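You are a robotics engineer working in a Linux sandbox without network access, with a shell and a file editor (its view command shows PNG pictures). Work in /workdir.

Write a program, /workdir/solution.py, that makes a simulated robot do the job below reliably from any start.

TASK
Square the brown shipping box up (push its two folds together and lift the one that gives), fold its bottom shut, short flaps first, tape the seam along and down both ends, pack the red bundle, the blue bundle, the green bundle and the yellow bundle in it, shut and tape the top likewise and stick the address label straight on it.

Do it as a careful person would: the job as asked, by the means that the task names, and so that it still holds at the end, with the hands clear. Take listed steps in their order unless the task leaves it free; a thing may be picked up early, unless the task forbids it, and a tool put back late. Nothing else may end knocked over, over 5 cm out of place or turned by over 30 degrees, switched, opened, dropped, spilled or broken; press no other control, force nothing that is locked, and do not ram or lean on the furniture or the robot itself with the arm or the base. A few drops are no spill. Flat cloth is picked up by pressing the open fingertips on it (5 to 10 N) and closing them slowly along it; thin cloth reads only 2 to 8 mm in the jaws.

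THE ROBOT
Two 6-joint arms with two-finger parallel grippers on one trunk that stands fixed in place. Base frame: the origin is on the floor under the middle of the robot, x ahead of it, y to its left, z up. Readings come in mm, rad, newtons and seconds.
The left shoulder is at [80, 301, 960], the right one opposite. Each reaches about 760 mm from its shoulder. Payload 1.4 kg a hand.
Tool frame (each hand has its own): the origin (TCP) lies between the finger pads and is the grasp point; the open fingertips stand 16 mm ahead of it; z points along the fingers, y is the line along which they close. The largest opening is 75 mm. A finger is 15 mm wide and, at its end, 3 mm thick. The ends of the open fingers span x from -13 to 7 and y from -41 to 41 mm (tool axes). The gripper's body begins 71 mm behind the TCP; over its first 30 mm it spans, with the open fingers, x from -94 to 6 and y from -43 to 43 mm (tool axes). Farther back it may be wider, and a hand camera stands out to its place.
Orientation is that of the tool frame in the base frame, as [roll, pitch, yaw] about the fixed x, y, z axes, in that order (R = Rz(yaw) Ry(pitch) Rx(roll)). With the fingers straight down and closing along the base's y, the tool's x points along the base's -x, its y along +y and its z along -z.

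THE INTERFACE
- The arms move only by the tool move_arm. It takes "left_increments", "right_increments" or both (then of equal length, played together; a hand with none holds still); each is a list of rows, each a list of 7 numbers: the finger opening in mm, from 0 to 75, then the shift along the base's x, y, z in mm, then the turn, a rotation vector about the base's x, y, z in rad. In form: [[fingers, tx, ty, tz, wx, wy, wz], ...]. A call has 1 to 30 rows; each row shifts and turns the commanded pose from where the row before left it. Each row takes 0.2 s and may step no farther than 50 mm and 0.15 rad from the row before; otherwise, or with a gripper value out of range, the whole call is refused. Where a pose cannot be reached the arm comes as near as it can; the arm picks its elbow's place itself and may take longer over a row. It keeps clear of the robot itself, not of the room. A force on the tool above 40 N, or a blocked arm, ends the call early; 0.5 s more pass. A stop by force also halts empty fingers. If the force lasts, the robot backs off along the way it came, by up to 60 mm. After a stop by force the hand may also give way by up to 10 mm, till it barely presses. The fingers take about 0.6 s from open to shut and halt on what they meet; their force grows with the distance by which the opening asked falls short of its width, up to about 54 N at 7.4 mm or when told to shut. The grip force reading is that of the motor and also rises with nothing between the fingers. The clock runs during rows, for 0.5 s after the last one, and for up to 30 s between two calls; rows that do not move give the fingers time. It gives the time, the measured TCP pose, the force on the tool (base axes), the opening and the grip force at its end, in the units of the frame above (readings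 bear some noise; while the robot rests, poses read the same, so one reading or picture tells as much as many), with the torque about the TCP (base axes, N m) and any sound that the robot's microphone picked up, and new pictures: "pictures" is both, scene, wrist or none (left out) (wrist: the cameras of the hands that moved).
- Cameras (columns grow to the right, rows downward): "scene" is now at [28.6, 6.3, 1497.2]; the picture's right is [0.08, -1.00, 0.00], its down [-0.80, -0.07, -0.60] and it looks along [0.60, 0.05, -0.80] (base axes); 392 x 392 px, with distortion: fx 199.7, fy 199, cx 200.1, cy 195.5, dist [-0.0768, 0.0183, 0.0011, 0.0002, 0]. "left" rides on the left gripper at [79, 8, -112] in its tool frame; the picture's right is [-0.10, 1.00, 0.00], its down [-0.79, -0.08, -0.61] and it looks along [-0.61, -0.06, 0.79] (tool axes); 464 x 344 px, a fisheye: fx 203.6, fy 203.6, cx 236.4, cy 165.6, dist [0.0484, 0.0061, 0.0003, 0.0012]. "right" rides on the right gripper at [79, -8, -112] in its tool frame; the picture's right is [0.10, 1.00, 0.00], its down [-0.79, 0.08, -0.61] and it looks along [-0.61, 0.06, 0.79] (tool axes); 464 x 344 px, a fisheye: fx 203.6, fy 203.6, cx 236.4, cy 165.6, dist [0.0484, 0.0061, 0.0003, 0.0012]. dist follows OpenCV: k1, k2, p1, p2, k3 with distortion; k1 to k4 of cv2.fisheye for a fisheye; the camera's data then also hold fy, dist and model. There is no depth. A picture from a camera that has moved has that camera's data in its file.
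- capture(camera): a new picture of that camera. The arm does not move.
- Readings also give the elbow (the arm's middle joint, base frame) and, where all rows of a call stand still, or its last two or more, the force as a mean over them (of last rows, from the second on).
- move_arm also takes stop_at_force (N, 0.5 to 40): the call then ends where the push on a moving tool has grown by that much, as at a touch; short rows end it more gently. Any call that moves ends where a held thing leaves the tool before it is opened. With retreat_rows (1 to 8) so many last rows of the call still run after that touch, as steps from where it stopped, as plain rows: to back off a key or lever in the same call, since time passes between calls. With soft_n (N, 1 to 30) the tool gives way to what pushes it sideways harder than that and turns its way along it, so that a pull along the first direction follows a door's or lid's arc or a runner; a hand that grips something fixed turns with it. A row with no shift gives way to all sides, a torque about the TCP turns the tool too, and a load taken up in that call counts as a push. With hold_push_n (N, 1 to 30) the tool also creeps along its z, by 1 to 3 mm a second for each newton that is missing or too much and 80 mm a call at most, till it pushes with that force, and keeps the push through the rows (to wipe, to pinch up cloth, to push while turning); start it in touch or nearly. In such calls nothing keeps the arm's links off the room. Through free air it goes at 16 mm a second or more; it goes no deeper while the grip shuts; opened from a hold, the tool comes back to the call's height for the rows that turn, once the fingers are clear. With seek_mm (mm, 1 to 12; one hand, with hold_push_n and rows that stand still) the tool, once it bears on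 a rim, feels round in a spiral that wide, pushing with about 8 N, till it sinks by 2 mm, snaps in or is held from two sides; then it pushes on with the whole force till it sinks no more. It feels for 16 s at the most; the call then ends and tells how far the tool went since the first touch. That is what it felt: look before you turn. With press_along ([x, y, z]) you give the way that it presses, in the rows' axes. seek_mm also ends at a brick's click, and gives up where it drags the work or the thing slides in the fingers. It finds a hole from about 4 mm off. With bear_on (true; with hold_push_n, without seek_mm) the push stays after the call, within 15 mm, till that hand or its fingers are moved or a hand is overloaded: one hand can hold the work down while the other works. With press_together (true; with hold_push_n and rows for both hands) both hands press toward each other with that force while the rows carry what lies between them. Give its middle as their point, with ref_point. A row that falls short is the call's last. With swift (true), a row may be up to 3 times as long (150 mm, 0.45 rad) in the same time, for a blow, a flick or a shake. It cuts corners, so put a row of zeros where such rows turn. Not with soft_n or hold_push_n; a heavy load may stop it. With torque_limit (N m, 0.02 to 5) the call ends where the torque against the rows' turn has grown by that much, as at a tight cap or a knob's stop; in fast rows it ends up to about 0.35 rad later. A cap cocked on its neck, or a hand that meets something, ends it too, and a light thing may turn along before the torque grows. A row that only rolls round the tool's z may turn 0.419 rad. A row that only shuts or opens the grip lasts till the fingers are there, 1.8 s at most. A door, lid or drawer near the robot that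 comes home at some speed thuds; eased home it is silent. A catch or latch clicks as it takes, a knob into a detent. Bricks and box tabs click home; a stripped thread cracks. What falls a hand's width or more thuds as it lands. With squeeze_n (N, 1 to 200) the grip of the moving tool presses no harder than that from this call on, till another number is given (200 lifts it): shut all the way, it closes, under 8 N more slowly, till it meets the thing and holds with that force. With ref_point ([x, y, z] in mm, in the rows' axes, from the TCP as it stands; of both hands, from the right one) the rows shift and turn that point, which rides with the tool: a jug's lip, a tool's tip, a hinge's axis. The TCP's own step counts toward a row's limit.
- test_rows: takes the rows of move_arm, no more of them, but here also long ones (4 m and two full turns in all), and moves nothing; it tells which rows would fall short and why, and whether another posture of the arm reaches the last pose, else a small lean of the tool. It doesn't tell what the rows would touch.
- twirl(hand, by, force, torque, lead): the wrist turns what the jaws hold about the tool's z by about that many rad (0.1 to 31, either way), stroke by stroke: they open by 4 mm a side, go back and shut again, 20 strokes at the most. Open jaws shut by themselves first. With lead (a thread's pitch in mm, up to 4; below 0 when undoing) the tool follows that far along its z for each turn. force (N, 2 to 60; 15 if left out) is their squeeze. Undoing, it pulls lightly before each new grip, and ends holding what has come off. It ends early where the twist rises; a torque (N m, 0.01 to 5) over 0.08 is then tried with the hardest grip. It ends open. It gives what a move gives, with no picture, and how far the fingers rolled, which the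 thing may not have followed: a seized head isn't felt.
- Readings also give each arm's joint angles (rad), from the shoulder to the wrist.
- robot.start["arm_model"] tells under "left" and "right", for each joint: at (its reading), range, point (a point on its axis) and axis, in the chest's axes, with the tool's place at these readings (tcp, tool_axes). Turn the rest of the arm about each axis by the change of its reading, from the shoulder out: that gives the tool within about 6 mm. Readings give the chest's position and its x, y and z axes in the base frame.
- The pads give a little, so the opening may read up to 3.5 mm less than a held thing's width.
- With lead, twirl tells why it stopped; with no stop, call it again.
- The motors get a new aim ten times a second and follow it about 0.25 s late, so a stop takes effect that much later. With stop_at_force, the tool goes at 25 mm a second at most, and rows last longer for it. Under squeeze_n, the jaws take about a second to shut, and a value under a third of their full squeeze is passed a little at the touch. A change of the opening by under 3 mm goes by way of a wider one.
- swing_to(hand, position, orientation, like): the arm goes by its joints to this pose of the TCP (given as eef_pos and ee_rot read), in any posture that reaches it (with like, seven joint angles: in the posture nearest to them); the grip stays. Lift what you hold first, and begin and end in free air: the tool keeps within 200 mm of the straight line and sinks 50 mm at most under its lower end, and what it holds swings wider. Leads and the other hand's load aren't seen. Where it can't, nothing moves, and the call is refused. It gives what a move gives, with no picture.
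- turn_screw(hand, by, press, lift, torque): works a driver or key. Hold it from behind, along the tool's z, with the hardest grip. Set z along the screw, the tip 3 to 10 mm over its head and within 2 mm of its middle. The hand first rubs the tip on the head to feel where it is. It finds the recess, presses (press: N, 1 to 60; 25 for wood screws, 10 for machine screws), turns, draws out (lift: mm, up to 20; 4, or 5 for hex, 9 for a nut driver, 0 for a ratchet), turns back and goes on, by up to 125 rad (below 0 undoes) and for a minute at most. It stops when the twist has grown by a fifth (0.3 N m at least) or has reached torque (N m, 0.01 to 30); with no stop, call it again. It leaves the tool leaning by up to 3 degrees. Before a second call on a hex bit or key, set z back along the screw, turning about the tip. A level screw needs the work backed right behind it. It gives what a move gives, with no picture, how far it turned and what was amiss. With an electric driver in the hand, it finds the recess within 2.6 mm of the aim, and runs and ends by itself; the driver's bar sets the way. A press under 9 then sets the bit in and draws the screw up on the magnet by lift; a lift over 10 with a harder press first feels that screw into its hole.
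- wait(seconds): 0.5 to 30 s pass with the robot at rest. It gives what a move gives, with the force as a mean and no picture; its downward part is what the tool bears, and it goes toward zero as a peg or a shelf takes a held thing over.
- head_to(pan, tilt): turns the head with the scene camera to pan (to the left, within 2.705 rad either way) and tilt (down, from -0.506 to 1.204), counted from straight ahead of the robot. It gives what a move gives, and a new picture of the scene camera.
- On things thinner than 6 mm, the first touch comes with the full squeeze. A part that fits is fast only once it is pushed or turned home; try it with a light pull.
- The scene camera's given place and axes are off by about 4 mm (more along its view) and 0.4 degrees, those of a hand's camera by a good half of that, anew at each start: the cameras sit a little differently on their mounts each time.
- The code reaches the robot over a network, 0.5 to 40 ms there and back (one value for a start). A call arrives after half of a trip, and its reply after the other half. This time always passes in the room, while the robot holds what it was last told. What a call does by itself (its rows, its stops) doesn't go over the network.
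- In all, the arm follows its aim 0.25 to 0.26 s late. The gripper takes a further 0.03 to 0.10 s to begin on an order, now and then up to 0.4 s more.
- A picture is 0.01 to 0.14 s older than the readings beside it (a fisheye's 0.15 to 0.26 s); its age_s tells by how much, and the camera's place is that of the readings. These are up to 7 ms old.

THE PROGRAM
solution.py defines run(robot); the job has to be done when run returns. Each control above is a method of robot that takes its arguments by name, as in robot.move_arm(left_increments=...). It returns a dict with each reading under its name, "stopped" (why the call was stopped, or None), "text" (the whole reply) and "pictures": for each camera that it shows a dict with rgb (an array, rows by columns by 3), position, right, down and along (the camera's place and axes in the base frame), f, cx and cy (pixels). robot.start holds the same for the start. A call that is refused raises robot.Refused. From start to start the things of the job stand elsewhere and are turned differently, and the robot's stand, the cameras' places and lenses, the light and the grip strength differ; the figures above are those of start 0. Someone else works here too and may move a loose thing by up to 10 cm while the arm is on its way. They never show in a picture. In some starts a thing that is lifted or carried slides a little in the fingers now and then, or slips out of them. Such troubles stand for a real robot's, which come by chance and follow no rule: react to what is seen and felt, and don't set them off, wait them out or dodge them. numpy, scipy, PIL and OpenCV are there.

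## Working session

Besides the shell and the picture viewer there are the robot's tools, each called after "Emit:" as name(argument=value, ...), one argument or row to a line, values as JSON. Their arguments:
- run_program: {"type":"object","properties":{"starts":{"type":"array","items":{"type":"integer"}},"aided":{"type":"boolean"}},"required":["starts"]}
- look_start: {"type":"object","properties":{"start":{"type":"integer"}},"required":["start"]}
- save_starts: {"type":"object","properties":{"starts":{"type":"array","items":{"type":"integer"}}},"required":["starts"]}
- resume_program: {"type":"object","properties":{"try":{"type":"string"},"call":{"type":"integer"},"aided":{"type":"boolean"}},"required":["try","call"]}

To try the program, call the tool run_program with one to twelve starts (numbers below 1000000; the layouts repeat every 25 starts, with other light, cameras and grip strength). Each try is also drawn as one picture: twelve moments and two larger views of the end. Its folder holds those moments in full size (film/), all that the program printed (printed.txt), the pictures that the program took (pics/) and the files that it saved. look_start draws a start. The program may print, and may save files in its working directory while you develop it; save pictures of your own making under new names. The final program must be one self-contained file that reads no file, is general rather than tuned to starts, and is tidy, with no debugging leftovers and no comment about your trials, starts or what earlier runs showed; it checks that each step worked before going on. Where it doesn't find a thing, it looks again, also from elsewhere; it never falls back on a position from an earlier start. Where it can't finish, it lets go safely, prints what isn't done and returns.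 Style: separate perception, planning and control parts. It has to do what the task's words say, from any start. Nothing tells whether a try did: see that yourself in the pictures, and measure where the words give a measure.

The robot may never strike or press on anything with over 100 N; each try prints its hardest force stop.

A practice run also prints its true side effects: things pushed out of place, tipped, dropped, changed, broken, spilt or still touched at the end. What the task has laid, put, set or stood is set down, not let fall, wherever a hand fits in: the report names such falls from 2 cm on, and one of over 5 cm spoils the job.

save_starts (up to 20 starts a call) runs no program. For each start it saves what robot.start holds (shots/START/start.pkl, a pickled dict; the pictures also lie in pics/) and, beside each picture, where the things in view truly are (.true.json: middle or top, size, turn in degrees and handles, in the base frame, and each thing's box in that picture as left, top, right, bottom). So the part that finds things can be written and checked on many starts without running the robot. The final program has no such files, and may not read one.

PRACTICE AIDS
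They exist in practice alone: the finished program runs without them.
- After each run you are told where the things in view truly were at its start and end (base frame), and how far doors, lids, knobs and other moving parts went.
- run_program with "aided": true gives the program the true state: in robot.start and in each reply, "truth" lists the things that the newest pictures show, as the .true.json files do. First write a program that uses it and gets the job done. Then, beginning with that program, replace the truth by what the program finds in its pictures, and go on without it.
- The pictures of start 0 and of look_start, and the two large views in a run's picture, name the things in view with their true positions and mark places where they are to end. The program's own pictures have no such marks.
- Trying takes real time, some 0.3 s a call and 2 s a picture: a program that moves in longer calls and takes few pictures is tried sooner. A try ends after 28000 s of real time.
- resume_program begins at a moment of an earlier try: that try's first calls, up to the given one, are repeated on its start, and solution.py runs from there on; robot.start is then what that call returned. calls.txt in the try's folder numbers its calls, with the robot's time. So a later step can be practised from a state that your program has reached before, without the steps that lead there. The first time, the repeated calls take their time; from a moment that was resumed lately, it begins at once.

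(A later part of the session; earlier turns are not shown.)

```bash
cd /workdir && ls && wc -l src/*.py
```

```text
bak
brief.py
dev.py
dry.py
ed.py
exp
fake.py
fake_eyes.py
fit.py
fk.sh
fkall.sh
flapsat.py
jerr.py
lane.py
legs.py
lid.py
mk.py
old
out.sh
outs.sh
p_.py
part.sh
percept.py
percept2.py
pics
runs
shots
show.py
solution.py
src
start0
tmp
trace.py
zoom.py
   185 src/a_geom.py
   186 src/b_things.py
   128 src/c0_view.py
   149 src/c1_match.py
    97 src/c2_calib.py
    90 src/c3_eyes.py
   155 src/d_planning.py
   160 src/e0_handling.py
   119 src/e1_box.py
   169 src/e2_top.py
   258 src/f_control.py
   180 src/g0_handling.py
   440 src/g1_job.py
  2316 total
```

```bash
cd /workdir && cat src/g1_job.py
```

```text
# ============================================================================
# Control: the steps of the job
# ============================================================================
class Job(Handler):
    def __init__(self, robot):
        super().__init__(robot)
        self.loose, self.gun_home = ["gun", *BUNDLES], None
        self.lane = self.steering = 0.0     # how far left of the seam the roller should run, and how much more it is told

    def steps(self):
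        def shutting(end):
            return [(f"folding the {end} shut", self.fold_flaps), (f"taping the {end}", self.tape)]

        return [("looking the table over", self.survey),
                ("making room", self.make_room),
                ("squaring the box up", self.square),
                ("standing the box bottom up", self.stand_up),
                *shutting("bottom"),
                ("turning the box over", self.turn_over),
                *((f"packing the {NAMES[name]}", self.pack, name) for name in BUNDLES),
                *shutting("top"),
                ("putting the tape gun back", self.put_gun_back),
                ("sticking the label on", self.label)]

    def survey(self):
        """Find everything, and calibrate the arms on the flat box and the instruction card."""
        rig, scene = self.rig, self.scene
        self.park(*self.arms)
        rig.turn_head(0.0)
        views = self.views()
        self.eyes.survey(views[0])
        for name in NAMES:
            if not self.eyes.find(name, views):
                self.locate(name)
        for goals in self.plan.vantage_points():
            with suppress(NoRoom):
                rig.travel(goals)
                views += [rig.view(hand) for hand in HANDS]
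        self.park(*self.arms)
        calibration = Calibration(rig.arms, views, scene.box.foot, scene.places["leaflet"])
        if np.median(calibration.agreement) < 0.6 or calibration.agreement[0] < 0.5:
            raise Trouble("the cameras' views of the box don't agree")
        rig.adopt(calibration)
        foot, scene.places["leaflet"] = calibration.things(calibration.values)
        scene.put("box", foot)
        views = self.views()
        scene.places["table"] = find_table(views[0])
        for name in NAMES:
            self.eyes.find(name, views)
        self.gun_home = scene.frame("gun")

    def make_room(self):
        """Clear the things from around the flat box, and slide it to where both hands reach it well."""
        self.locate("box")
        foot = self.plan.squaring_place()
        self.clear(self.plan.work_zone() + self.plan.squaring_zone(foot), self.loose)
        for _ in range(3):
            if np.less(gap(self.scene.box.foot, foot), (16, 0.07)).all():
                return
            self.drag("box", self.approach("box", self.plan.slide, foot), 7)
            self.locate("box", *self.arms)
        raise Trouble("the flat box doesn't slide")

    def square(self):
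        """Push the folds together, lift the right one, and bend the walls past square so that they stay there."""
        rig, left, right = self.rig, self.left, self.right
        plan = self.approach("box", self.plan.squaring)
        flat = self.scene.box
        left.push_point, right.push_point = TIP, FOLD_FINGER - 8 * EZ

        def lift(shear, newtons=0.0, down=0.0, up=0.0):
            return flat.foot @ fold_lift(shear, up), flat.foot[:3, :3] @ (0, newtons, -down)

        def hold(newtons):
            return flat.foot @ FOLD_STOP, flat.foot[:3, :3] @ (0, -newtons, -3 - newtons / 20)

        self.reach(plan, flat.foot, 0.15, rest=1)
        rig.settle(left, right)
        self.reach(plan, flat.foot, step=8)
        for newtons in (28, 29):
            for stage, step in (([(2, 0), (2, newtons)], 5), ([(14, newtons)], 6), ([(22, 18), (32, 9), (45, 4)], 8)):
                rig.move({left: [hold(n) for _, n in stage], right: [lift(*s) for s in stage]}, step, rest=3)
            if self.eyes.shear(self.views(), [flat.raised(a) for a in (10, 40)]) > 27:
                break
            rig.move({right: [lift(a, 4) for a in (30, 15, 2)]}, 12)
        else:
            raise Trouble("the box doesn't open")
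        rig.move({left: hold(2), right: [lift(a, 2) for a in range(54, 100, 9)] + [lift(100, 1, 3)]}, 12)
        rig.move({left: [(left.goal, EASE), flat.foot @ shifted(FOLD_STOP, (-10, 45, 50)),
                         flat.foot @ shifted(FOLD_STOP, (-60, 190, 150))]}, 25)
        rig.move({right: [lift(a, 1, 2) for a in range(105, 136, 5)]}, 12)
        rig.wait(4)
        rig.move({right: [lift(a, up=up) for a, up in zip(range(130, 79, -10), (8, 12, 12, 15, 26, 45))]}, 10)
        rig.move({right: shifted(right.goal, (-50, -120, 20))})
        self.eyes.shear(self.views(), [flat.raised(85)])

    def stand_up(self):
        self.clear(self.plan.work_zone() + self.plan.turning_zone(self.scene.box.foot), self.loose)
        self.quarter_turn([(self.plan.folding_place @ pose(R=rz(90)), -8), *self.plan.feet(9)])

    def turn_over(self):
        """Two quarter turns bring the taped bottom down."""
        feet = self.plan.feet(0)
        self.clear(self.plan.work_zone() + self.plan.turning_zone(feet[0][0]), self.loose)
        while self.scene.box.lower != Carton.SHUT:
            if abs(self.scene.box.yaw) > 10:
                self.tip(0, feet)
            self.quarter_turn(feet)

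    def quarter_turn(self, feet):
        with suppress(NoRoom):
            return self.tip(90, feet)
        self.tip(0, self.plan.turning_feet(feet))
        self.tip(90, feet)

    def tip(self, angle, feet):
        """Squeeze the box between the hands, turn it and set it down."""
        plan = self.approach("box", self.plan.turn, angle, feet)
        before = self.scene.box
        self.reach(plan, before.foot, step=7)
        for arm in self.arms:
            arm.push_point = NAIL
        for way in ([before.foot], plan.way):
            self.rig.move({t.arm: [(t.at(frame), -7.5 * t.arm.side * frame[:3, 1]) for frame in way]
                           for t in plan.touches}, 13, rest=2)
        self.rig.press({arm: EASE for arm in self.arms}, rest=2)
        self.scene.box = plan.result
        self.reach(plan, plan.way[-1], 1)
        if angle and self.eyes.stance(self.views(), [plan.result, before.changed(foot=feet[0][0])]):
            raise Trouble("the box didn't turn with the hands")

    def bring_box(self, feet, leeway=(32, 0.15)):
        """See to it that the upright box stands near the first of the feet, or at least on one of them."""
        self.locate("box")
        if np.greater(gap(self.scene.box.foot, feet[0][0]), leeway).any():
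            if self.scene.box.upper == Carton.SHUT:
                self.tip(0, feet)
            else:
                self.swing(feet[0][0])

    def swing(self, foot, *bends):
        """Pinch a flap, bend it to one of these angles, if any, and turn the box by it."""
        rig, left, right = self.rig, self.left, self.right
        plan = self.approach("box", self.plan.swing, foot, bends)
        box = self.scene.box
        self.reach(plan, box.foot, rest=1)
        rig.jaws({left: SHUT}, rows=4)
        if not 1 < left.width < 8:
            raise Trouble(f"the jaws shut to {left.width:.0f} mm on the flap")
        self.scene.box = plan.result.changed(foot=blend(box.foot, foot, 0.5))
        if bends:
            rig.move({left: plan.way[1:5]}, 12, rest=6)
        if right.push.any():
            rig.withdraw(right, *np.array([(20, 0, 40), (150, 0, 50)]) @ box.foot[:3, :3].T)
        rig.move({left: plan.way[5:-1]}, 20, rest=2)
        self.scene.box = plan.result
        rig.jaws({left: plan.touches[0].width})
        rig.move({left: plan.way[-1]}, 20)

    def stroke(self, plan, arm, angles, newtons):
        """The stops that take a hand with its flap through angles, pushing so hard at each."""
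        box, (k, posing) = self.scene.box, plan.result[arm]
        arm.push_point = RIGHT_NAIL if arm.grip else NAIL
        return [(box.foot @ posing(a), -n * (box.foot @ box.flap(k, a))[:3, 0]) for a, n in np.broadcast(angles, newtons)]

    def fold(self, plan, strokes, step=12, rest=2):
        self.rig.move({arm: self.stroke(plan, arm, *strokes[arm]) for arm in plan.arms if arm in strokes}, step, rest=rest)

    def on_flap(self, arm, k):
        """At what angle the fingertips stand about a flap's hinge, and how far from it."""
        out, _, up = apply(inv(self.scene.box.foot @ self.scene.box.flap(k, 0)) @ arm.pose, arm.push_point)
        return deg(math.atan2(-out, up)), math.hypot(out, up)

    def note_flap(self, k, angle):
        self.scene.box = self.scene.box.bent(k, angle)

    def fold_flaps(self):
        """A long flap jams on short ones that spring up, so it is tucked over them while a hand keeps them down."""
        along = self.plan.feet(-25)
        if self.scene.packed and self.scene.box.upper == Carton.OPEN:
            with suppress(NoRoom):      # the box has stood on this flap; leaning in, it would block the short ones
                self.swing(self.scene.box.foot, -14)
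        if self.scene.box.upper[2] < 34:
            self.fold_short_flaps()
            self.swing(along[0][0], 72, 69, 66, 62)
        self.bring_box(along, (45, 0.2))
        self.fold_long_flaps()

    def fold_short_flaps(self):
        """Crease the short flaps as far as the contents allow. The right hand stays on its flap."""
        left, right = self.arms
        self.bring_box([(self.plan.folding_place, 0)], (32, 0.1))
        limit, firmly = (103, 7) if self.scene.packed else (152, 3.5)
        jobs = {right: (0, -8, limit)} if self.scene.box.upper[2] else {left: (1, -8, 152), right: (0, -8, limit)}
        plan = self.approach("box", self.plan.flaps, jobs)
        for k in (0, 1):
            self.note_flap(k, 88)
        angles = np.arange(2, 153, 10)
        newtons = np.interp(angles, (0, 55), (0, 3.5))
        self.fold(plan, {left: (angles, newtons),
                         right: (np.minimum(angles, limit), np.where(angles > limit, firmly, newtons))})
        self.rig.wait(4)
        short = [arm for arm, (k, *_) in jobs.items() if self.on_flap(arm, k)[0] < (88, 132)[k]]
        angles = np.arange(140, 50, -12)
        self.fold(plan, {left: (angles, 0), right: (np.clip(angles, 100, limit), firmly / 2)}, 15, 0)
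        if short:
            raise Trouble(f"the {short[0].name} short flap doesn't fold far enough")

    def fold_long_flaps(self):
        """Crease the long flaps in turn. The left hand stays astride its edge, so that the right can't shove the box."""
        rig, left, right, rests = self.rig, self.left, self.right, self.scene.box.upper
        plan = self.approach("box", self.plan.flaps, {left: (2, rests[2] - 8, 90), right: (3, rests[3] - 8, 90)})
        self.fold(plan, {left: ([rests[2]], 0), right: ([rests[3]], 0)}, rest=0)
        self.fold(plan, {left: (np.linspace(rests[2], 90, 8), np.linspace(1, 8, 8))})
        self.check_long_flap(left, 2)
        stops = self.stroke(plan, right, np.linspace(rests[3], 90, 12), [3, *np.linspace(5, 8, 11)])
        astride = self.stroke(plan, left, [90], 0)[0][0]
        rig.move({left: (astride, -11 * EZ)})
        rig.move({right: stops, left: [(astride, push * (-0.8, -0.8, 0) - 11 * EZ) for _, push in stops]}, 12, rest=2)
        self.check_long_flap(right, 3)
        rig.wait(3)
        self.fold(plan, dict.fromkeys(self.arms, (range(90, 20, -10), (4, 2, 1, 0, 0, 0, 0))), 15, 0)

    def check_long_flap(self, arm, k):
        self.locate("box")
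        angle, radius = self.on_flap(arm, k)
        if abs(angle - 90) > 19 or not 35 < radius < 92:
            self.note_flap(k, 0.8 * self.scene.box.upper[k])
            for arm in self.arms:
                self.rig.withdraw(arm, self.scene.box.foot[:3, :3] @ (0, 70 * arm.side, 60))
            raise Trouble("a long flap jams")
        self.note_flap(k, Carton.AJAR[k])

    def take_gun(self):
        """Take the gun the way round that taping needs; turn it on the table first if that is out of reach."""
        for zone in (self.plan.work_zone(), []):
            with suppress(NoRoom):
                return self.pick("gun", self.plan.take_gun)
            with suppress(NoRoom):
                self.shift("gun", zone, for_use=True)
        return self.pick("gun", self.plan.take_gun)

    def hold_down(self, plan, newtons):
        self.left.push_point = NAIL
        touch, foot = plan.touches[0], self.scene.box.foot
        ajar = self.scene.box.upper != Carton.SHUT
        self.rig.move({self.left: [touch.at(foot, 0.65), (touch.at(foot, 0.35), -EZ * 6 * ajar),
                                   (touch.at(foot), -EZ * 10 * ajar), (touch.at(foot), -EZ * newtons)]}, 8, rest=2)
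        self.scene.box = self.scene.box.changed(upper=Carton.SHUT)

    def roll(self, *stops, step=7):
        """Take the roller through stops (along the seam, height, tilt, push along, push down); tell what was heard."""
        box, arm = self.scene.box, self.right
        self.rig.heard, arm.push_point = "", apply(inv(arm.grasp), ROLLER)
        lane = box.foot @ pose(EY * (self.lane + self.steering))
        self.rig.move({arm: [(lane @ rolling(box, *stop) @ arm.grasp, -ahead * lane[:3, 0] - down * EZ)
                             for *stop, ahead, down in stops]}, step, rest=2)
        return self.rig.heard

    def lay(self, along_seam, tilt):
        """Roll on along the lid. If the tape isn't heard coming off the roll, press harder and a little to either side."""
        arm, lane = self.right, self.lane
        for self.lane, push in ((lane, 9), (lane + 7, 10), (lane - 7, 11), (lane, 11)):
            heard = self.roll((along_seam, 12, tilt, 0, push))
            if "snap" in heard:
                raise Trouble("the tape parted too early")
            astray = apply(inv(self.scene.box.foot) @ arm.pose @ inv(arm.grasp), ROLLER)[1] - self.lane
            self.steering -= np.clip(0.7 * astray, -5, 5)
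            if "rip" in heard:
                return

    def tape(self):
        """Lay one strip up the far end, along the seam and down the near end."""
        self.seam()
        self.bring_box(self.plan.feet(-25))
        if not self.right.thing:
            self.take_gun()
        self.start_strip()
        self.finish_strip()
        self.park(self.left)
        self.set_aside(self.right)
        if self.seam().mean() < 0.95:
            raise Trouble("the tape doesn't cover the whole seam")

    def seam(self):
        """Look where the seam is taped. A bit of tape at its far end keeps the flaps shut."""
        self.scene.box = self.scene.box.changed(upper=Carton.AJAR)
        self.park(*self.arms)
        self.scene.box = self.scene.box.changed(upper=Carton.SHUT)
        self.locate("box")
        taped = self.eyes.tape(self.views()[0])
        if not taped[1:4].all():
            self.scene.box = self.scene.box.changed(upper=Carton.AJAR)
        return taped

    def start_strip(self):
        """While the left hand holds the flaps down, roll up the far end and a short way along the seam."""
        rig, right = self.rig, self.right
        rig.travel({right: self.scene.box.foot @ shifted(rolling(self.scene.box, -170, 20, 80), (0, -60, 0)) @ right.grasp})
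        self.hold_down(self.approach("box", self.plan.hold), 17)
        self.locate("box", self.left)
        self.check_grasp(right)
        self.lane = self.steering = 0
        self.roll((-165, 10, 87, 0, 0), (-160, -46, 87, 0, 0), step=20)
        rig.settle(right)
        for self.lane, height, push in ((1, -46, 6.5), (1, -38, 7.5), (-11, -40, 7.5), (13, -40, 7.5)):
            if "rip" in self.roll((-148, height, 87, 0, 0), (-136, height, 87, 0, 0), (-136, height, 87, push, 0)):
                break
        else:
            raise Trouble("the tape doesn't take hold on the box's end")
        self.roll((-136, -17, 87, 6.5, 0), (-136, -16, 87, 0, 0))
        self.steering = 7
        self.roll((-140, -4, 85, 0, 0), (-140, 30, 70, 0, 0), (-110, 32, 58, 0, 0), (-110, 20, 55, 0, 0),
                  (-110, 12, 55, 0, 1), (-110, 12, 55, 0, 9), step=12)
        self.lay(-64, 55)
        self.roll((-68, 12, 55, 0, 3))

    def finish_strip(self):
        """The left hand makes way and holds the box beside the seam; roll on, down the near end, and part the tape."""
        rig, left, foot = self.rig, self.left, self.scene.box.foot
        beside = self.plan.hold(beside=True)
        rig.move({left: [(shifted(left.goal, foot[:3, :3] @ way), -EZ * newtons)
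                         for way, newtons in (((-8, 0, 0), 3), ((-45, 15, 8), 0), ((-55, 120, 35), 0))]}, 20)
        left.grip = beside.touches[0].width
        rig.travel({left: beside.touches[0].at(foot, 1)})
        self.hold_down(beside, 10)
        for along_seam, tilt in ((0, 50), (55, 46), (110, 42)):
            self.lay(along_seam, tilt)
        self.steering *= 0.4
        self.roll((116, 14, 40, 0, 2), (135, 14, 40, 0, 0), (155, 10, 40, 0, 0), (150, -14, 40, 0, 0))
        rig.press({left: -17 * EZ})
        self.roll((136, -14, 40, 0, 0), (136, -14, 40, -7, 0))
        for self.lane, push in ((self.lane, 7), (self.lane + 8, 8.5), (self.lane - 8, 8.5)):
            if "rip" in self.roll((136, -56, 40, -push, 0)):
                break
        else:
            raise Trouble("the tape doesn't stick to the box's near end")
        self.roll((136, -56, 40, 0, 0))
        rig.move({self.right: self.plan.parting()}, 15)
        rig.withdraw(left, (0, 40, 60))

    def put_gun_back(self):
        self.locate("box")
        if not self.plan.gun_returns(self.gun_home):
            self.tip(0, self.plan.feet(0, aside=70))
        plan = self.pick("gun", lambda: self.plan.move("gun", self.plan.gun_returns(self.gun_home)))
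        self.put(self.right, plan.way[0])
        self.locate("gun", self.right)
        if np.greater(gap(self.scene.frame("gun"), self.gun_home), (40, 0.2)).any():
            raise Trouble("the tape gun isn't back in its place")

    def pack(self, name):
        rig, arm = self.rig, self.left
        self.park(*self.arms)
        self.bring_box([(self.plan.packing_place, 0)])
        for _ in range(5):
            with suppress(NoRoom):
                self.pick(name, self.plan.take_for_packing, name)
                break
            self.shift(name, [], for_use=True)
        else:
            raise Trouble(f"the {NAMES[name]} can't be taken so that it fits into the box")
        rig.travel({arm: self.scene.box.foot @ choose(self.plan.lowering(arm.grasp), "lower the bundle")[0]})
        self.locate("box", arm)
        way = [self.scene.box.foot @ T for T in choose(self.plan.lowering(arm.grasp), "lower the bundle")]
        rig.move({arm: way[0]})
        rig.settle(arm)
        rig.move({arm: way[1:-1]}, 20, rest=1)
        rig.settle(arm, rounds=1)
        rig.move({arm: shifted(way[-1], -EZ)}, 10, rest=2)
        place = arm.pose @ inv(arm.grasp)
        self.release(arm, arm.width + 10)
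        rig.move({arm: way[-2::-1]}, 20, rest=1)
        if not self.eyes.packed(name, [rig.view(arm.name)], pose(place[:3, 3], rz(bearing(place[:3, 0])))):
            raise Trouble(f"the {NAMES[name]} doesn't show in the box")
        self.loose.remove(name)

    def label(self):
        """Peel the label off its feeder and stick it on one half of the lid, along the seam."""
        self.park(*self.arms)
        self.locate("box")
        if not self.plan.label_plans(self.scene.box):
            self.tip(0, self.plan.label_feet())
        plan = self.approach("feeder", self.plan.take_label)
        self.peel(plan)
        self.stick(*plan.result)
        self.locate("box")
        wanted = self.scene.box.foot @ self.scene.box.lid @ pose(EY * plan.result[1])
        seen = self.eyes.label(self.views(), wanted)
        if seen is None or gap(seen, wanted)[1] > rad(10):
            raise Spoilt("the label doesn't show straight on the lid")

    def peel(self, plan):
        rig, arm, feeder = self.rig, self.right, self.scene.frame("feeder")
        self.reach(plan, feeder, step=8, rest=1)
        rig.settle(arm)
        rig.jaws({arm: SHUT}, rows=5)
        rig.move({arm: [shifted(arm.goal, EZ * up) for up in (8, 50, 110)]}, 7)

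    def stick(self, grasp, side, slope):
        """Lay the label's far end on the lid, hold it there while the jaws slide off, and press the rest on."""
        rig, left, right = self.rig, self.left, self.right
        box = self.scene.box
        rig.travel({right: laying(box, side, slope, 120) @ grasp, left: self.plan.smoothing(30, side + 90).at(box.foot, 2)})
        if self.eyes.label(self.views(), self.scene.frame("feeder")) is not None:
            raise Trouble("the label is still on its feeder")
        self.locate("box", left)
        box = self.scene.box
        rig.move({right: laying(box, side, slope, 100) @ grasp})
        rig.settle(right)
        rig.move({right: [laying(box, side, slope, h) @ grasp for h in (70, 55, 40, 28, 15)]}, 5, rest=2)
        self.smooth(30, side)
        rig.jaws({right: 8}, rows=4)
        back = -unit(right.goal[:3, 2] * (1, 1, 0))
        rig.move({right: shifted(right.goal, 48 * back)}, 4, rest=1)
        rig.move({right: shifted(right.goal, 10 * back + 50 * EZ)}, 12)
        self.park(right)
        for x in (0, -32):
            self.smooth(x, side)
        rig.withdraw(left, EZ * 50)
        self.park(left)

    def smooth(self, x, y):
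        arm, touch, foot = self.left, self.plan.smoothing(x, y), self.scene.box.foot
        arm.grip, arm.push_point = touch.width, NAIL
        self.rig.move({arm: [(arm.goal, EASE), shifted(arm.goal, EZ * 25 * arm.push.any()), touch.at(foot, 1)]}, 15)
        self.rig.move({arm: [touch.at(foot), (touch.at(foot), -9 * EZ)]}, 6, rest=4)


def run(robot):
    job = Job(robot)
    steps = job.steps()
    for k, (_, step, *args) in enumerate(steps):
        try:
            job.attempt(step, *args)
        except (Trouble, robot.Refused) as trouble:
            job.let_go()
            print(f"Giving up: {trouble}. Not done: {'; '.join(s[0] for s in steps[k:])}.")
            return
    print("The box is packed, taped and labelled.")
```

```bash
cd /workdir && cat src/g0_handling.py src/e0_handling.py
```

```text
# ============================================================================
# Control: looking, grasping and recovering
# ============================================================================
class Handler:
    """What all steps of the job share."""
    GRIPPED = {"gun": (22, (110, 10, 0), 4.0), **{c: (44, (0, 0, 0), 0.8) for c in BUNDLES}}   # width, middle, weight

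    def __init__(self, robot):
        self.scene = Scene()
        self.rig, self.eyes = Rig(robot, self.scene), Eyes(self.scene)
        self.arms = self.left, self.right = self.rig.left, self.rig.right
        self.plan = Planner(self.left, self.right, self.scene)

    def attempt(self, step, *args, tries=4):
        """Do a step; if it goes wrong, let go and begin it anew from what is seen."""
        for remaining in reversed(range(tries)):
            try:
                return step(*args)
            except Trouble as trouble:
                if not remaining or isinstance(trouble, Spoilt):
                    raise
                print(f"Trying again: {trouble}.")
                self.let_go()

    def let_go(self):
        """Stop pushing, back off, and set down whatever is still held."""
        rig = self.rig
        for arm in self.arms:
            if arm.thing and abs(arm.width - self.GRIPPED[arm.thing][0]) > 10:
                arm.carry(None)
            arm.grip = arm.grip if arm.thing else max(arm.grip, min(arm.width + 14, OPEN))
        with suppress(Trouble):
            rig.press({arm: EASE for arm in self.arms}, rest=3)
        with suppress(Trouble):
            rig.move({arm: self.plan.way_out(arm) for arm in self.arms}, step=15)
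        for arm in self.arms:
            if arm.thing:
                with suppress(Trouble):
                    self.set_aside(arm)
        with suppress(Trouble):
            self.park(*(arm for arm in self.arms if not arm.thing))

    def park(self, *arms):
        self.rig.travel({arm: self.plan.parked(arm) for arm in arms})

    def views(self, *arms, show_held=False):
        return [self.rig.view(camera, show_held) for camera in ("scene", *(arm.name for arm in arms))]

    def locate(self, name, *arms):
        """Find a thing with the scene camera and these arms' cameras; if need be, look again from elsewhere."""
        if name == "box":       # the hands' cameras are too close to it to be of much use
            sighting = self.eyes.find(name, self.views())
            if sighting and sighting.shown > 0.4:
                return True
        if self.eyes.find(name, self.views(*arms)):
            return True
        self.park(*(arm for arm in self.arms if arm.idle))
        for pan in (0.0, 0.4, -0.4):
            self.rig.turn_head(pan)
            found = self.eyes.find(name, self.views())
            if found:
                break
        self.rig.turn_head(0.0)
        if not found:
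            raise Trouble(f"the {NAMES[name]} isn't to be seen")
        return False

    def approach(self, name, planning, *args):
        """Bring the hands close to a thing, and look again from there: it may have been moved meanwhile."""
        self.locate(name)
        for _ in range(4):
            plan, before = planning(*args), self.scene.frame(name)
            self.hover(plan, before)
            if self.locate(name, *plan.arms) and np.less(gap(before, self.scene.frame(name)), (18, 0.12)).all():
                plan = planning(*args)
                if np.greater([gap(t.arm.goal, t.at(self.scene.frame(name), 1)) for t in plan.touches], (45, 0.3)).any():
                    self.hover(plan, self.scene.frame(name))
                self.reach(plan, self.scene.frame(name), 1)
                self.rig.settle(*plan.arms)
                return plan
        raise Trouble(f"the {NAMES[name]} doesn't stay where it was seen")

    def hover(self, plan, frame):
        goals = {arm: self.plan.parked(arm) for arm in self.arms if arm.idle}
        for touch in plan.touches:
            goals[touch.arm], touch.arm.grip = touch.at(frame, 1), touch.width
        self.rig.travel(goals)

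    def reach(self, plan, frame, off=0.0, step=15, **options):
        for touch in plan.touches:
            touch.arm.grip = touch.width
        self.rig.move({t.arm: t.at(frame, off) for t in plan.touches}, step, **options)

    def follow(self, plan, step=15):
        self.rig.move({t.arm: [t.at(frame) for frame in plan.way] for t in plan.touches}, step, rest=2)

    def pick(self, name, planning, *args):
        plan = self.approach(name, planning, *args)
        (touch,), (arm,), frame = plan.touches, plan.arms, self.scene.frame(name)
        self.reach(plan, frame, rest=1)
        self.rig.settle(arm, within=3)
        self.rig.jaws({arm: SHUT}, rows=5)
        width, middle, weight = self.GRIPPED[name]
        if abs(arm.width - width) > 6:
            raise Trouble(f"the jaws shut to {arm.width:.0f} mm on the {NAMES[name]}")
        del self.scene.places[name]
        arm.carry(name, touch.local, (middle, weight))
        self.rig.move({arm: [shifted(touch.at(frame), EZ * 20), touch.at(frame, 1)]}, 15)
        return plan

    def check_grasp(self, arm):
        grasp = self.eyes.grasp(arm, self.views(arm, show_held=True))
        far, turn = gap(grasp, arm.grasp)
        arm.carry(arm.thing, grasp, self.GRIPPED[arm.thing][1:])
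        if far > 30 or turn > 0.25:
            raise Trouble(f"the {NAMES[arm.thing]} has slid in the jaws")

    def put(self, arm, place):
        name = arm.thing
        touch = Touch(arm, arm.grasp, arm.width + 16)
        self.rig.travel({arm: touch.at(place, 1)})
        self.rig.settle(arm)
        self.rig.move({arm: [shifted(touch.at(place), EZ * 20), shifted(touch.at(place), -EZ)]}, 12, rest=1)
        self.release(arm, touch.width)
        self.scene.put(name, place)
        self.rig.move({arm: touch.at(place, 1)}, 20)

    def release(self, arm, width):
        arm.carry(None)
        self.rig.press({arm: EASE})
        self.rig.jaws({arm: width})

    def set_aside(self, arm):
        grasp = [(0, Touch(arm, arm.grasp, arm.width + 16))]
        places = self.plan.free_places(arm.thing, self.plan.work_zone())
        places += [(place, cost + 40) for place, cost in self.plan.free_places(arm.thing, [])]
        self.put(arm, self.plan.move(arm.thing, places, grasp).way[0])

    def shift(self, name, zone, for_use=False):
        """Take a bundle or the gun out of the zone, or at least nearer."""
        try:
            plan = self.pick(name, lambda: self.plan.move(name, self.plan.free_places(name, zone, for_use)))
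        except NoRoom:
            if name == "gun" or self.plan.grasps(name):
                raise
            self.drag(name, self.approach(name, self.plan.rake, name, zone), 5)
        else:
            self.put(plan.arms[0], plan.way[0])

    def clear(self, zone, names):
        """Make room: move these things out of the zone."""
        for _ in range(12):
            self.park(*self.arms)
            view = self.views()
            blocking = [n for n in names if self.eyes.find(n, view) and self.plan.in_the_way(n, zone)]
            if not blocking:
                return
            for name in blocking:
                with suppress(NoRoom):
                    self.shift(name, zone)
                    break
            else:
                return

    def drag(self, name, plan, newtons):
        """Press on a thing and slide it over the table."""
        frame = self.scene.frame(name)
        self.reach(plan, frame, step=12)
        for arm in plan.arms:
            arm.push_point = NAIL
        self.rig.press({arm: -EZ * newtons for arm in plan.arms}, rest=2)
        ahead = {t.arm: (t.at(plan.way[-1]) - t.at(frame))[:3, 3] for t in plan.touches}
        self.rig.press({arm: newtons * (0.3 * way / max(np.linalg.norm(way), 20) - EZ) for arm, way in ahead.items()}, rest=0)
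        self.follow(plan, 12)
        self.rig.press({arm: -EZ * newtons for arm in plan.arms})
        self.rig.press({arm: EASE for arm in plan.arms})
        self.scene.put(name, plan.way[-1])
        self.rig.move({t.arm: [shifted(t.arm.goal, EZ * 15), t.at(plan.way[-1], 1)] for t in plan.touches}, 15)


# ============================================================================
# Planning: moving things about on the table
# ============================================================================
class Touch:
    """A hand on a thing: its pose in the thing's frame, its opening, and its way off in the thing's axes."""

    def __init__(self, arm, local, width, away=None):
        self.arm, self.local, self.width = arm, local, width
        self.away = 45 * EZ - 30 * local[:3, 2] if away is None else vec(*away)

    def at(self, frame, off=0.0):
        return frame @ shifted(self.local, off * self.away)

    def way_in(self, frame):
        return [self.at(frame, off) for off in (1, 0.6, 0.3, 0)]


class Plan:
    """The hands on a thing, and the frames through which they take it."""

    def __init__(self, touches, way=(), result=None):
        self.touches, self.way, self.result = list(touches), list(way), result
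        self.arms = [t.arm for t in self.touches]


def footprint(parts, margin=0.0):
    return np.vstack([type(p)(p.place, 2 * p.half + (0, 2 * margin, 0)).filling(30) for p in parts if p.half[2]])


class TablePlanner:
    """Chooses grasps, and places for the flat box, the bundles and the tape gun."""
    FIXED = ("leaflet", "feeder")
    TAPING_GRASP = pose((40, 0, -6), ry(-10) @ rz(180) @ DOWN)      # the only way round that reaches the box's ends

    def __init__(self, left, right, scene):
        self.left, self.right, self.scene = left, right, scene

    @property
    def station(self):
        """Where the box is worked on."""
        return vec(np.clip(self.scene.places["table"][0, 3] + 135, 435, 485), 25, TABLE)

    @staticmethod
    def parked(arm):
        """Out of the scene camera's view."""
        return pose((200, 560 * arm.side, 1000), rz(50 * arm.side) @ DOWN)

    def vantage_points(self):
        """Tool poses from which both hand cameras see the flat box and the instruction card, in varied postures."""
        target = self.scene.box.foot[:3, 3] + (90, 0, 20)

        def looking(arm, x, y, z, roll):
            eye = vec(x, y * arm.side, z)
            return placed(eye, aim(target - eye, -EZ) @ rz(roll * arm.side) @ ry(18), (79, 0, -112))

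        cameras = [(450, 400, 930, 0), (450, 280, 1000, 45), (250, 250, 1000, 90),
                   (250, 100, 1000, -90), (250, -50, 1000, 0), (250, 250, 1000, -90)]
        return [{self.left: looking(self.left, *cameras[a]), self.right: looking(self.right, *cameras[b])}
                for a, b in ((2, 5), (1, 3), (0, 4), (4, 0), (3, 1), (5, 2))]

    def way_out(self, arm):
        """A short straight way to more room."""
        T, things = arm.goal, self.scene.blocks()
        ways = [60 * unit(up * EZ - back * T[:3, 2] + aside * arm.side * EY)
                for up, back, aside in ((1, 0, 0), (1, 1, 0), (0, 1, 0), (1, 0, 2), (1, 1, 1))]
        options = [(shifted(T, way), 0, [Sweep(arm, [shifted(T, way / 2), shifted(T, way)], arm.grip, things, None)])
                   for way in ways]
        return best_few(options, 1, -np.inf)[0][1]

    def sweeps(self, arm, poses, width, *without, held=()):
        """The poses against the things, and against the table, which the hand may come closer to."""
        return [Sweep(arm, poses, width, self.scene.only("table"), allow=1.0, gain=4.0),
                Sweep(arm, poses, width, self.scene.blocks("table", *without), held)]

    def room_at(self, points, places, blocks):
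        """For each place of a thing, how far its points stay from the blocks, and its middle from the table's rim."""
        points = apply(np.array(places), points)
        top = self.scene.only("table")[0]
        inside = -top.excess(apply(inv(top.place), points.mean(1)))[:, :2].max(1)
        return np.minimum(inside - 48, clearance(points, 0, blocks))

    def in_the_way(self, name, zone):
        return clearance(apply(self.scene.frame(name), footprint(PARTS[name])), 0, zone) < 0

    def grasps(self, name, pitches=(15, 30, 42, 50), offsets=(0, -25, -45)):
        """The best ways to take a bundle or the gun where it lies: (merit, touch)."""
        def option(arm, local, width, cost):
            touch = Touch(arm, local, width)
            return touch, cost, self.sweeps(arm, touch.way_in(self.scene.frame(name)), width, name)

        if name == "gun":
            options = [option(self.right, pose((u, 0, -4), ry(-pitch) @ DOWN), width, 0.05 * (pitch - u - width))
                       for pitch, u, width in product(pitches, (30, 10), (55, 42))]
        else:
            options = [option(self.left, pose(R=rz(turn)) @ placed((u, 0, -8), ry(-pitch) @ DOWN, NAIL), width,
                              -0.1 * u - 0.5 * (width - 72))
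                       for turn, pitch, u, width in product((0, 180), pitches, offsets, (72, 60))]
        return best_few(options, 8)

    def taping_grasp(self):
        return Touch(self.right, self.TAPING_GRASP, 55, (-8, 0, 58))

    def take_gun(self):
        touch = self.taping_grasp()
        sweeps = self.sweeps(self.right, touch.way_in(self.scene.frame("gun")), touch.width, "gun")
        return choose([(Plan([touch]), 0, sweeps)], "take the tape gun")

    def free_places(self, name, zone, for_use=False):
        """Places outside the zone, each with a cost that is low if the thing can be taken there for its use."""
        arm, height = (self.right, 29) if name == "gun" else (self.left, 17)
        radii, turns = ((range(230, 561, 25), (-112, -98, -85, -72, -35, 0, 35, 72, 85, 98, 112)) if name == "gun" else
                        (range(270, 511, 30), (-30, 0, 30, 150, 180, 210)))
        places = np.array([pose((*arm.chain.base[:2], TABLE + height), rz(way)) @ pose(EX * radius, rz(turn))
                           for radius in radii for way in np.arange(-70, 70, 1500 / radius) for turn in turns])
        things, points = self.scene.blocks(name, "table"), footprint(PARTS[name])
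        places = places[self.room_at(points[::9], places, things + zone) > -20]
        room = np.minimum(self.room_at(points, places, things) - 8, self.room_at(points, places, zone))
        if name == "gun":
            ways = places[:, None] @ np.array(self.taping_grasp().way_in(pose()))
            spare = MM_PER_RAD * arm.chain.slack(arm.solve(ways, rough=True)).min(1)
            spare = np.minimum(spare, arm_clearance(arm, arm.solve(ways[:, -1]), things, 55, ()))
        else:
            spare = clearance(apply(places, footprint(PARTS[name], 18)), 0, things)
        costs = 12 * ramp(spare, 22, 8) + 20 * (spare < 8) + 6 * ramp(room, 20, 6)
        return [(place, cost) for place, cost, free in zip(places, costs, room > 6) if free and not (for_use and cost > 20)]

    def setting_down(self, name, touch, place):
        return self.sweeps(touch.arm, touch.way_in(place), min(touch.width, 62), name)

    def move(self, name, places, grasps=None):
        """Take a thing to one of the places (with their costs)."""
        now = grasps[0][1].arm.goal if grasps else self.scene.frame(name)
        places = sorted(((place, cost + 0.01 * gap(now, place)[0]) for place, cost in places), key=lambda p: p[1])
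        return choose(((Plan([touch], [place]), cost - merit, self.setting_down(name, touch, place))
                       for merit, touch in grasps or self.grasps(name) for place, cost in places[:250]),
                      f"move the {NAMES[name]}")

    def rake(self, name, zone):
        """Press on a bundle that can't be grasped where it lies, and draw it nearer and into line with the arm."""
        arm, now = self.left, self.scene.frame(name)
        things, out = self.scene.blocks(name, "table"), bearing(now[:3, 3] - arm.chain.base)
        ends = [nudged(now, *(rz(out + way) @ EX * -far)[:2], turn)
                for way, far, turn in product(range(-90, 91, 15), (40, 80, 120, 170), (-50, -25, 0, 25, 50))]
        ways = [between(now, end, 5) for end in ends]
        rooms = [self.room_at(footprint(PARTS[name]), way, things) for way in ways]
        options = []
        for way, room in zip(ways, rooms):
            if room[1:].min() > min(room[0] - 1, 8):
                reach = way[-1][:3, 3] - arm.chain.base
                askew = abs(wrap(bearing(way[-1][:3, 0]) - bearing(reach), 180))
                beside = self.room_at(footprint(PARTS[name], 18), way[-1:], things + zone)[0]
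                cost = 0.15 * max(0, math.hypot(*reach[:2]) + 2 * askew - 570) + 12 * ramp(beside, 15, -15)
                for pitch, u in product((30, 45, 55), (-35, 0, 35)):
                    touch = Touch(arm, placed((u, 0, 17), now[:3, :3].T @ rz(out) @ ry(-pitch) @ DOWN, NAIL), 24)
                    poses = [touch.at(now, 1), *(touch.at(frame) for frame in way)]
                    options.append((Plan([touch], way[1:]), cost + abs(u) / 12 + 0.02 * gap(now, way[-1])[0],
                                    self.sweeps(arm, poses, touch.width, name)))
        return choose(options, f"draw the {NAMES[name]} nearer")
```

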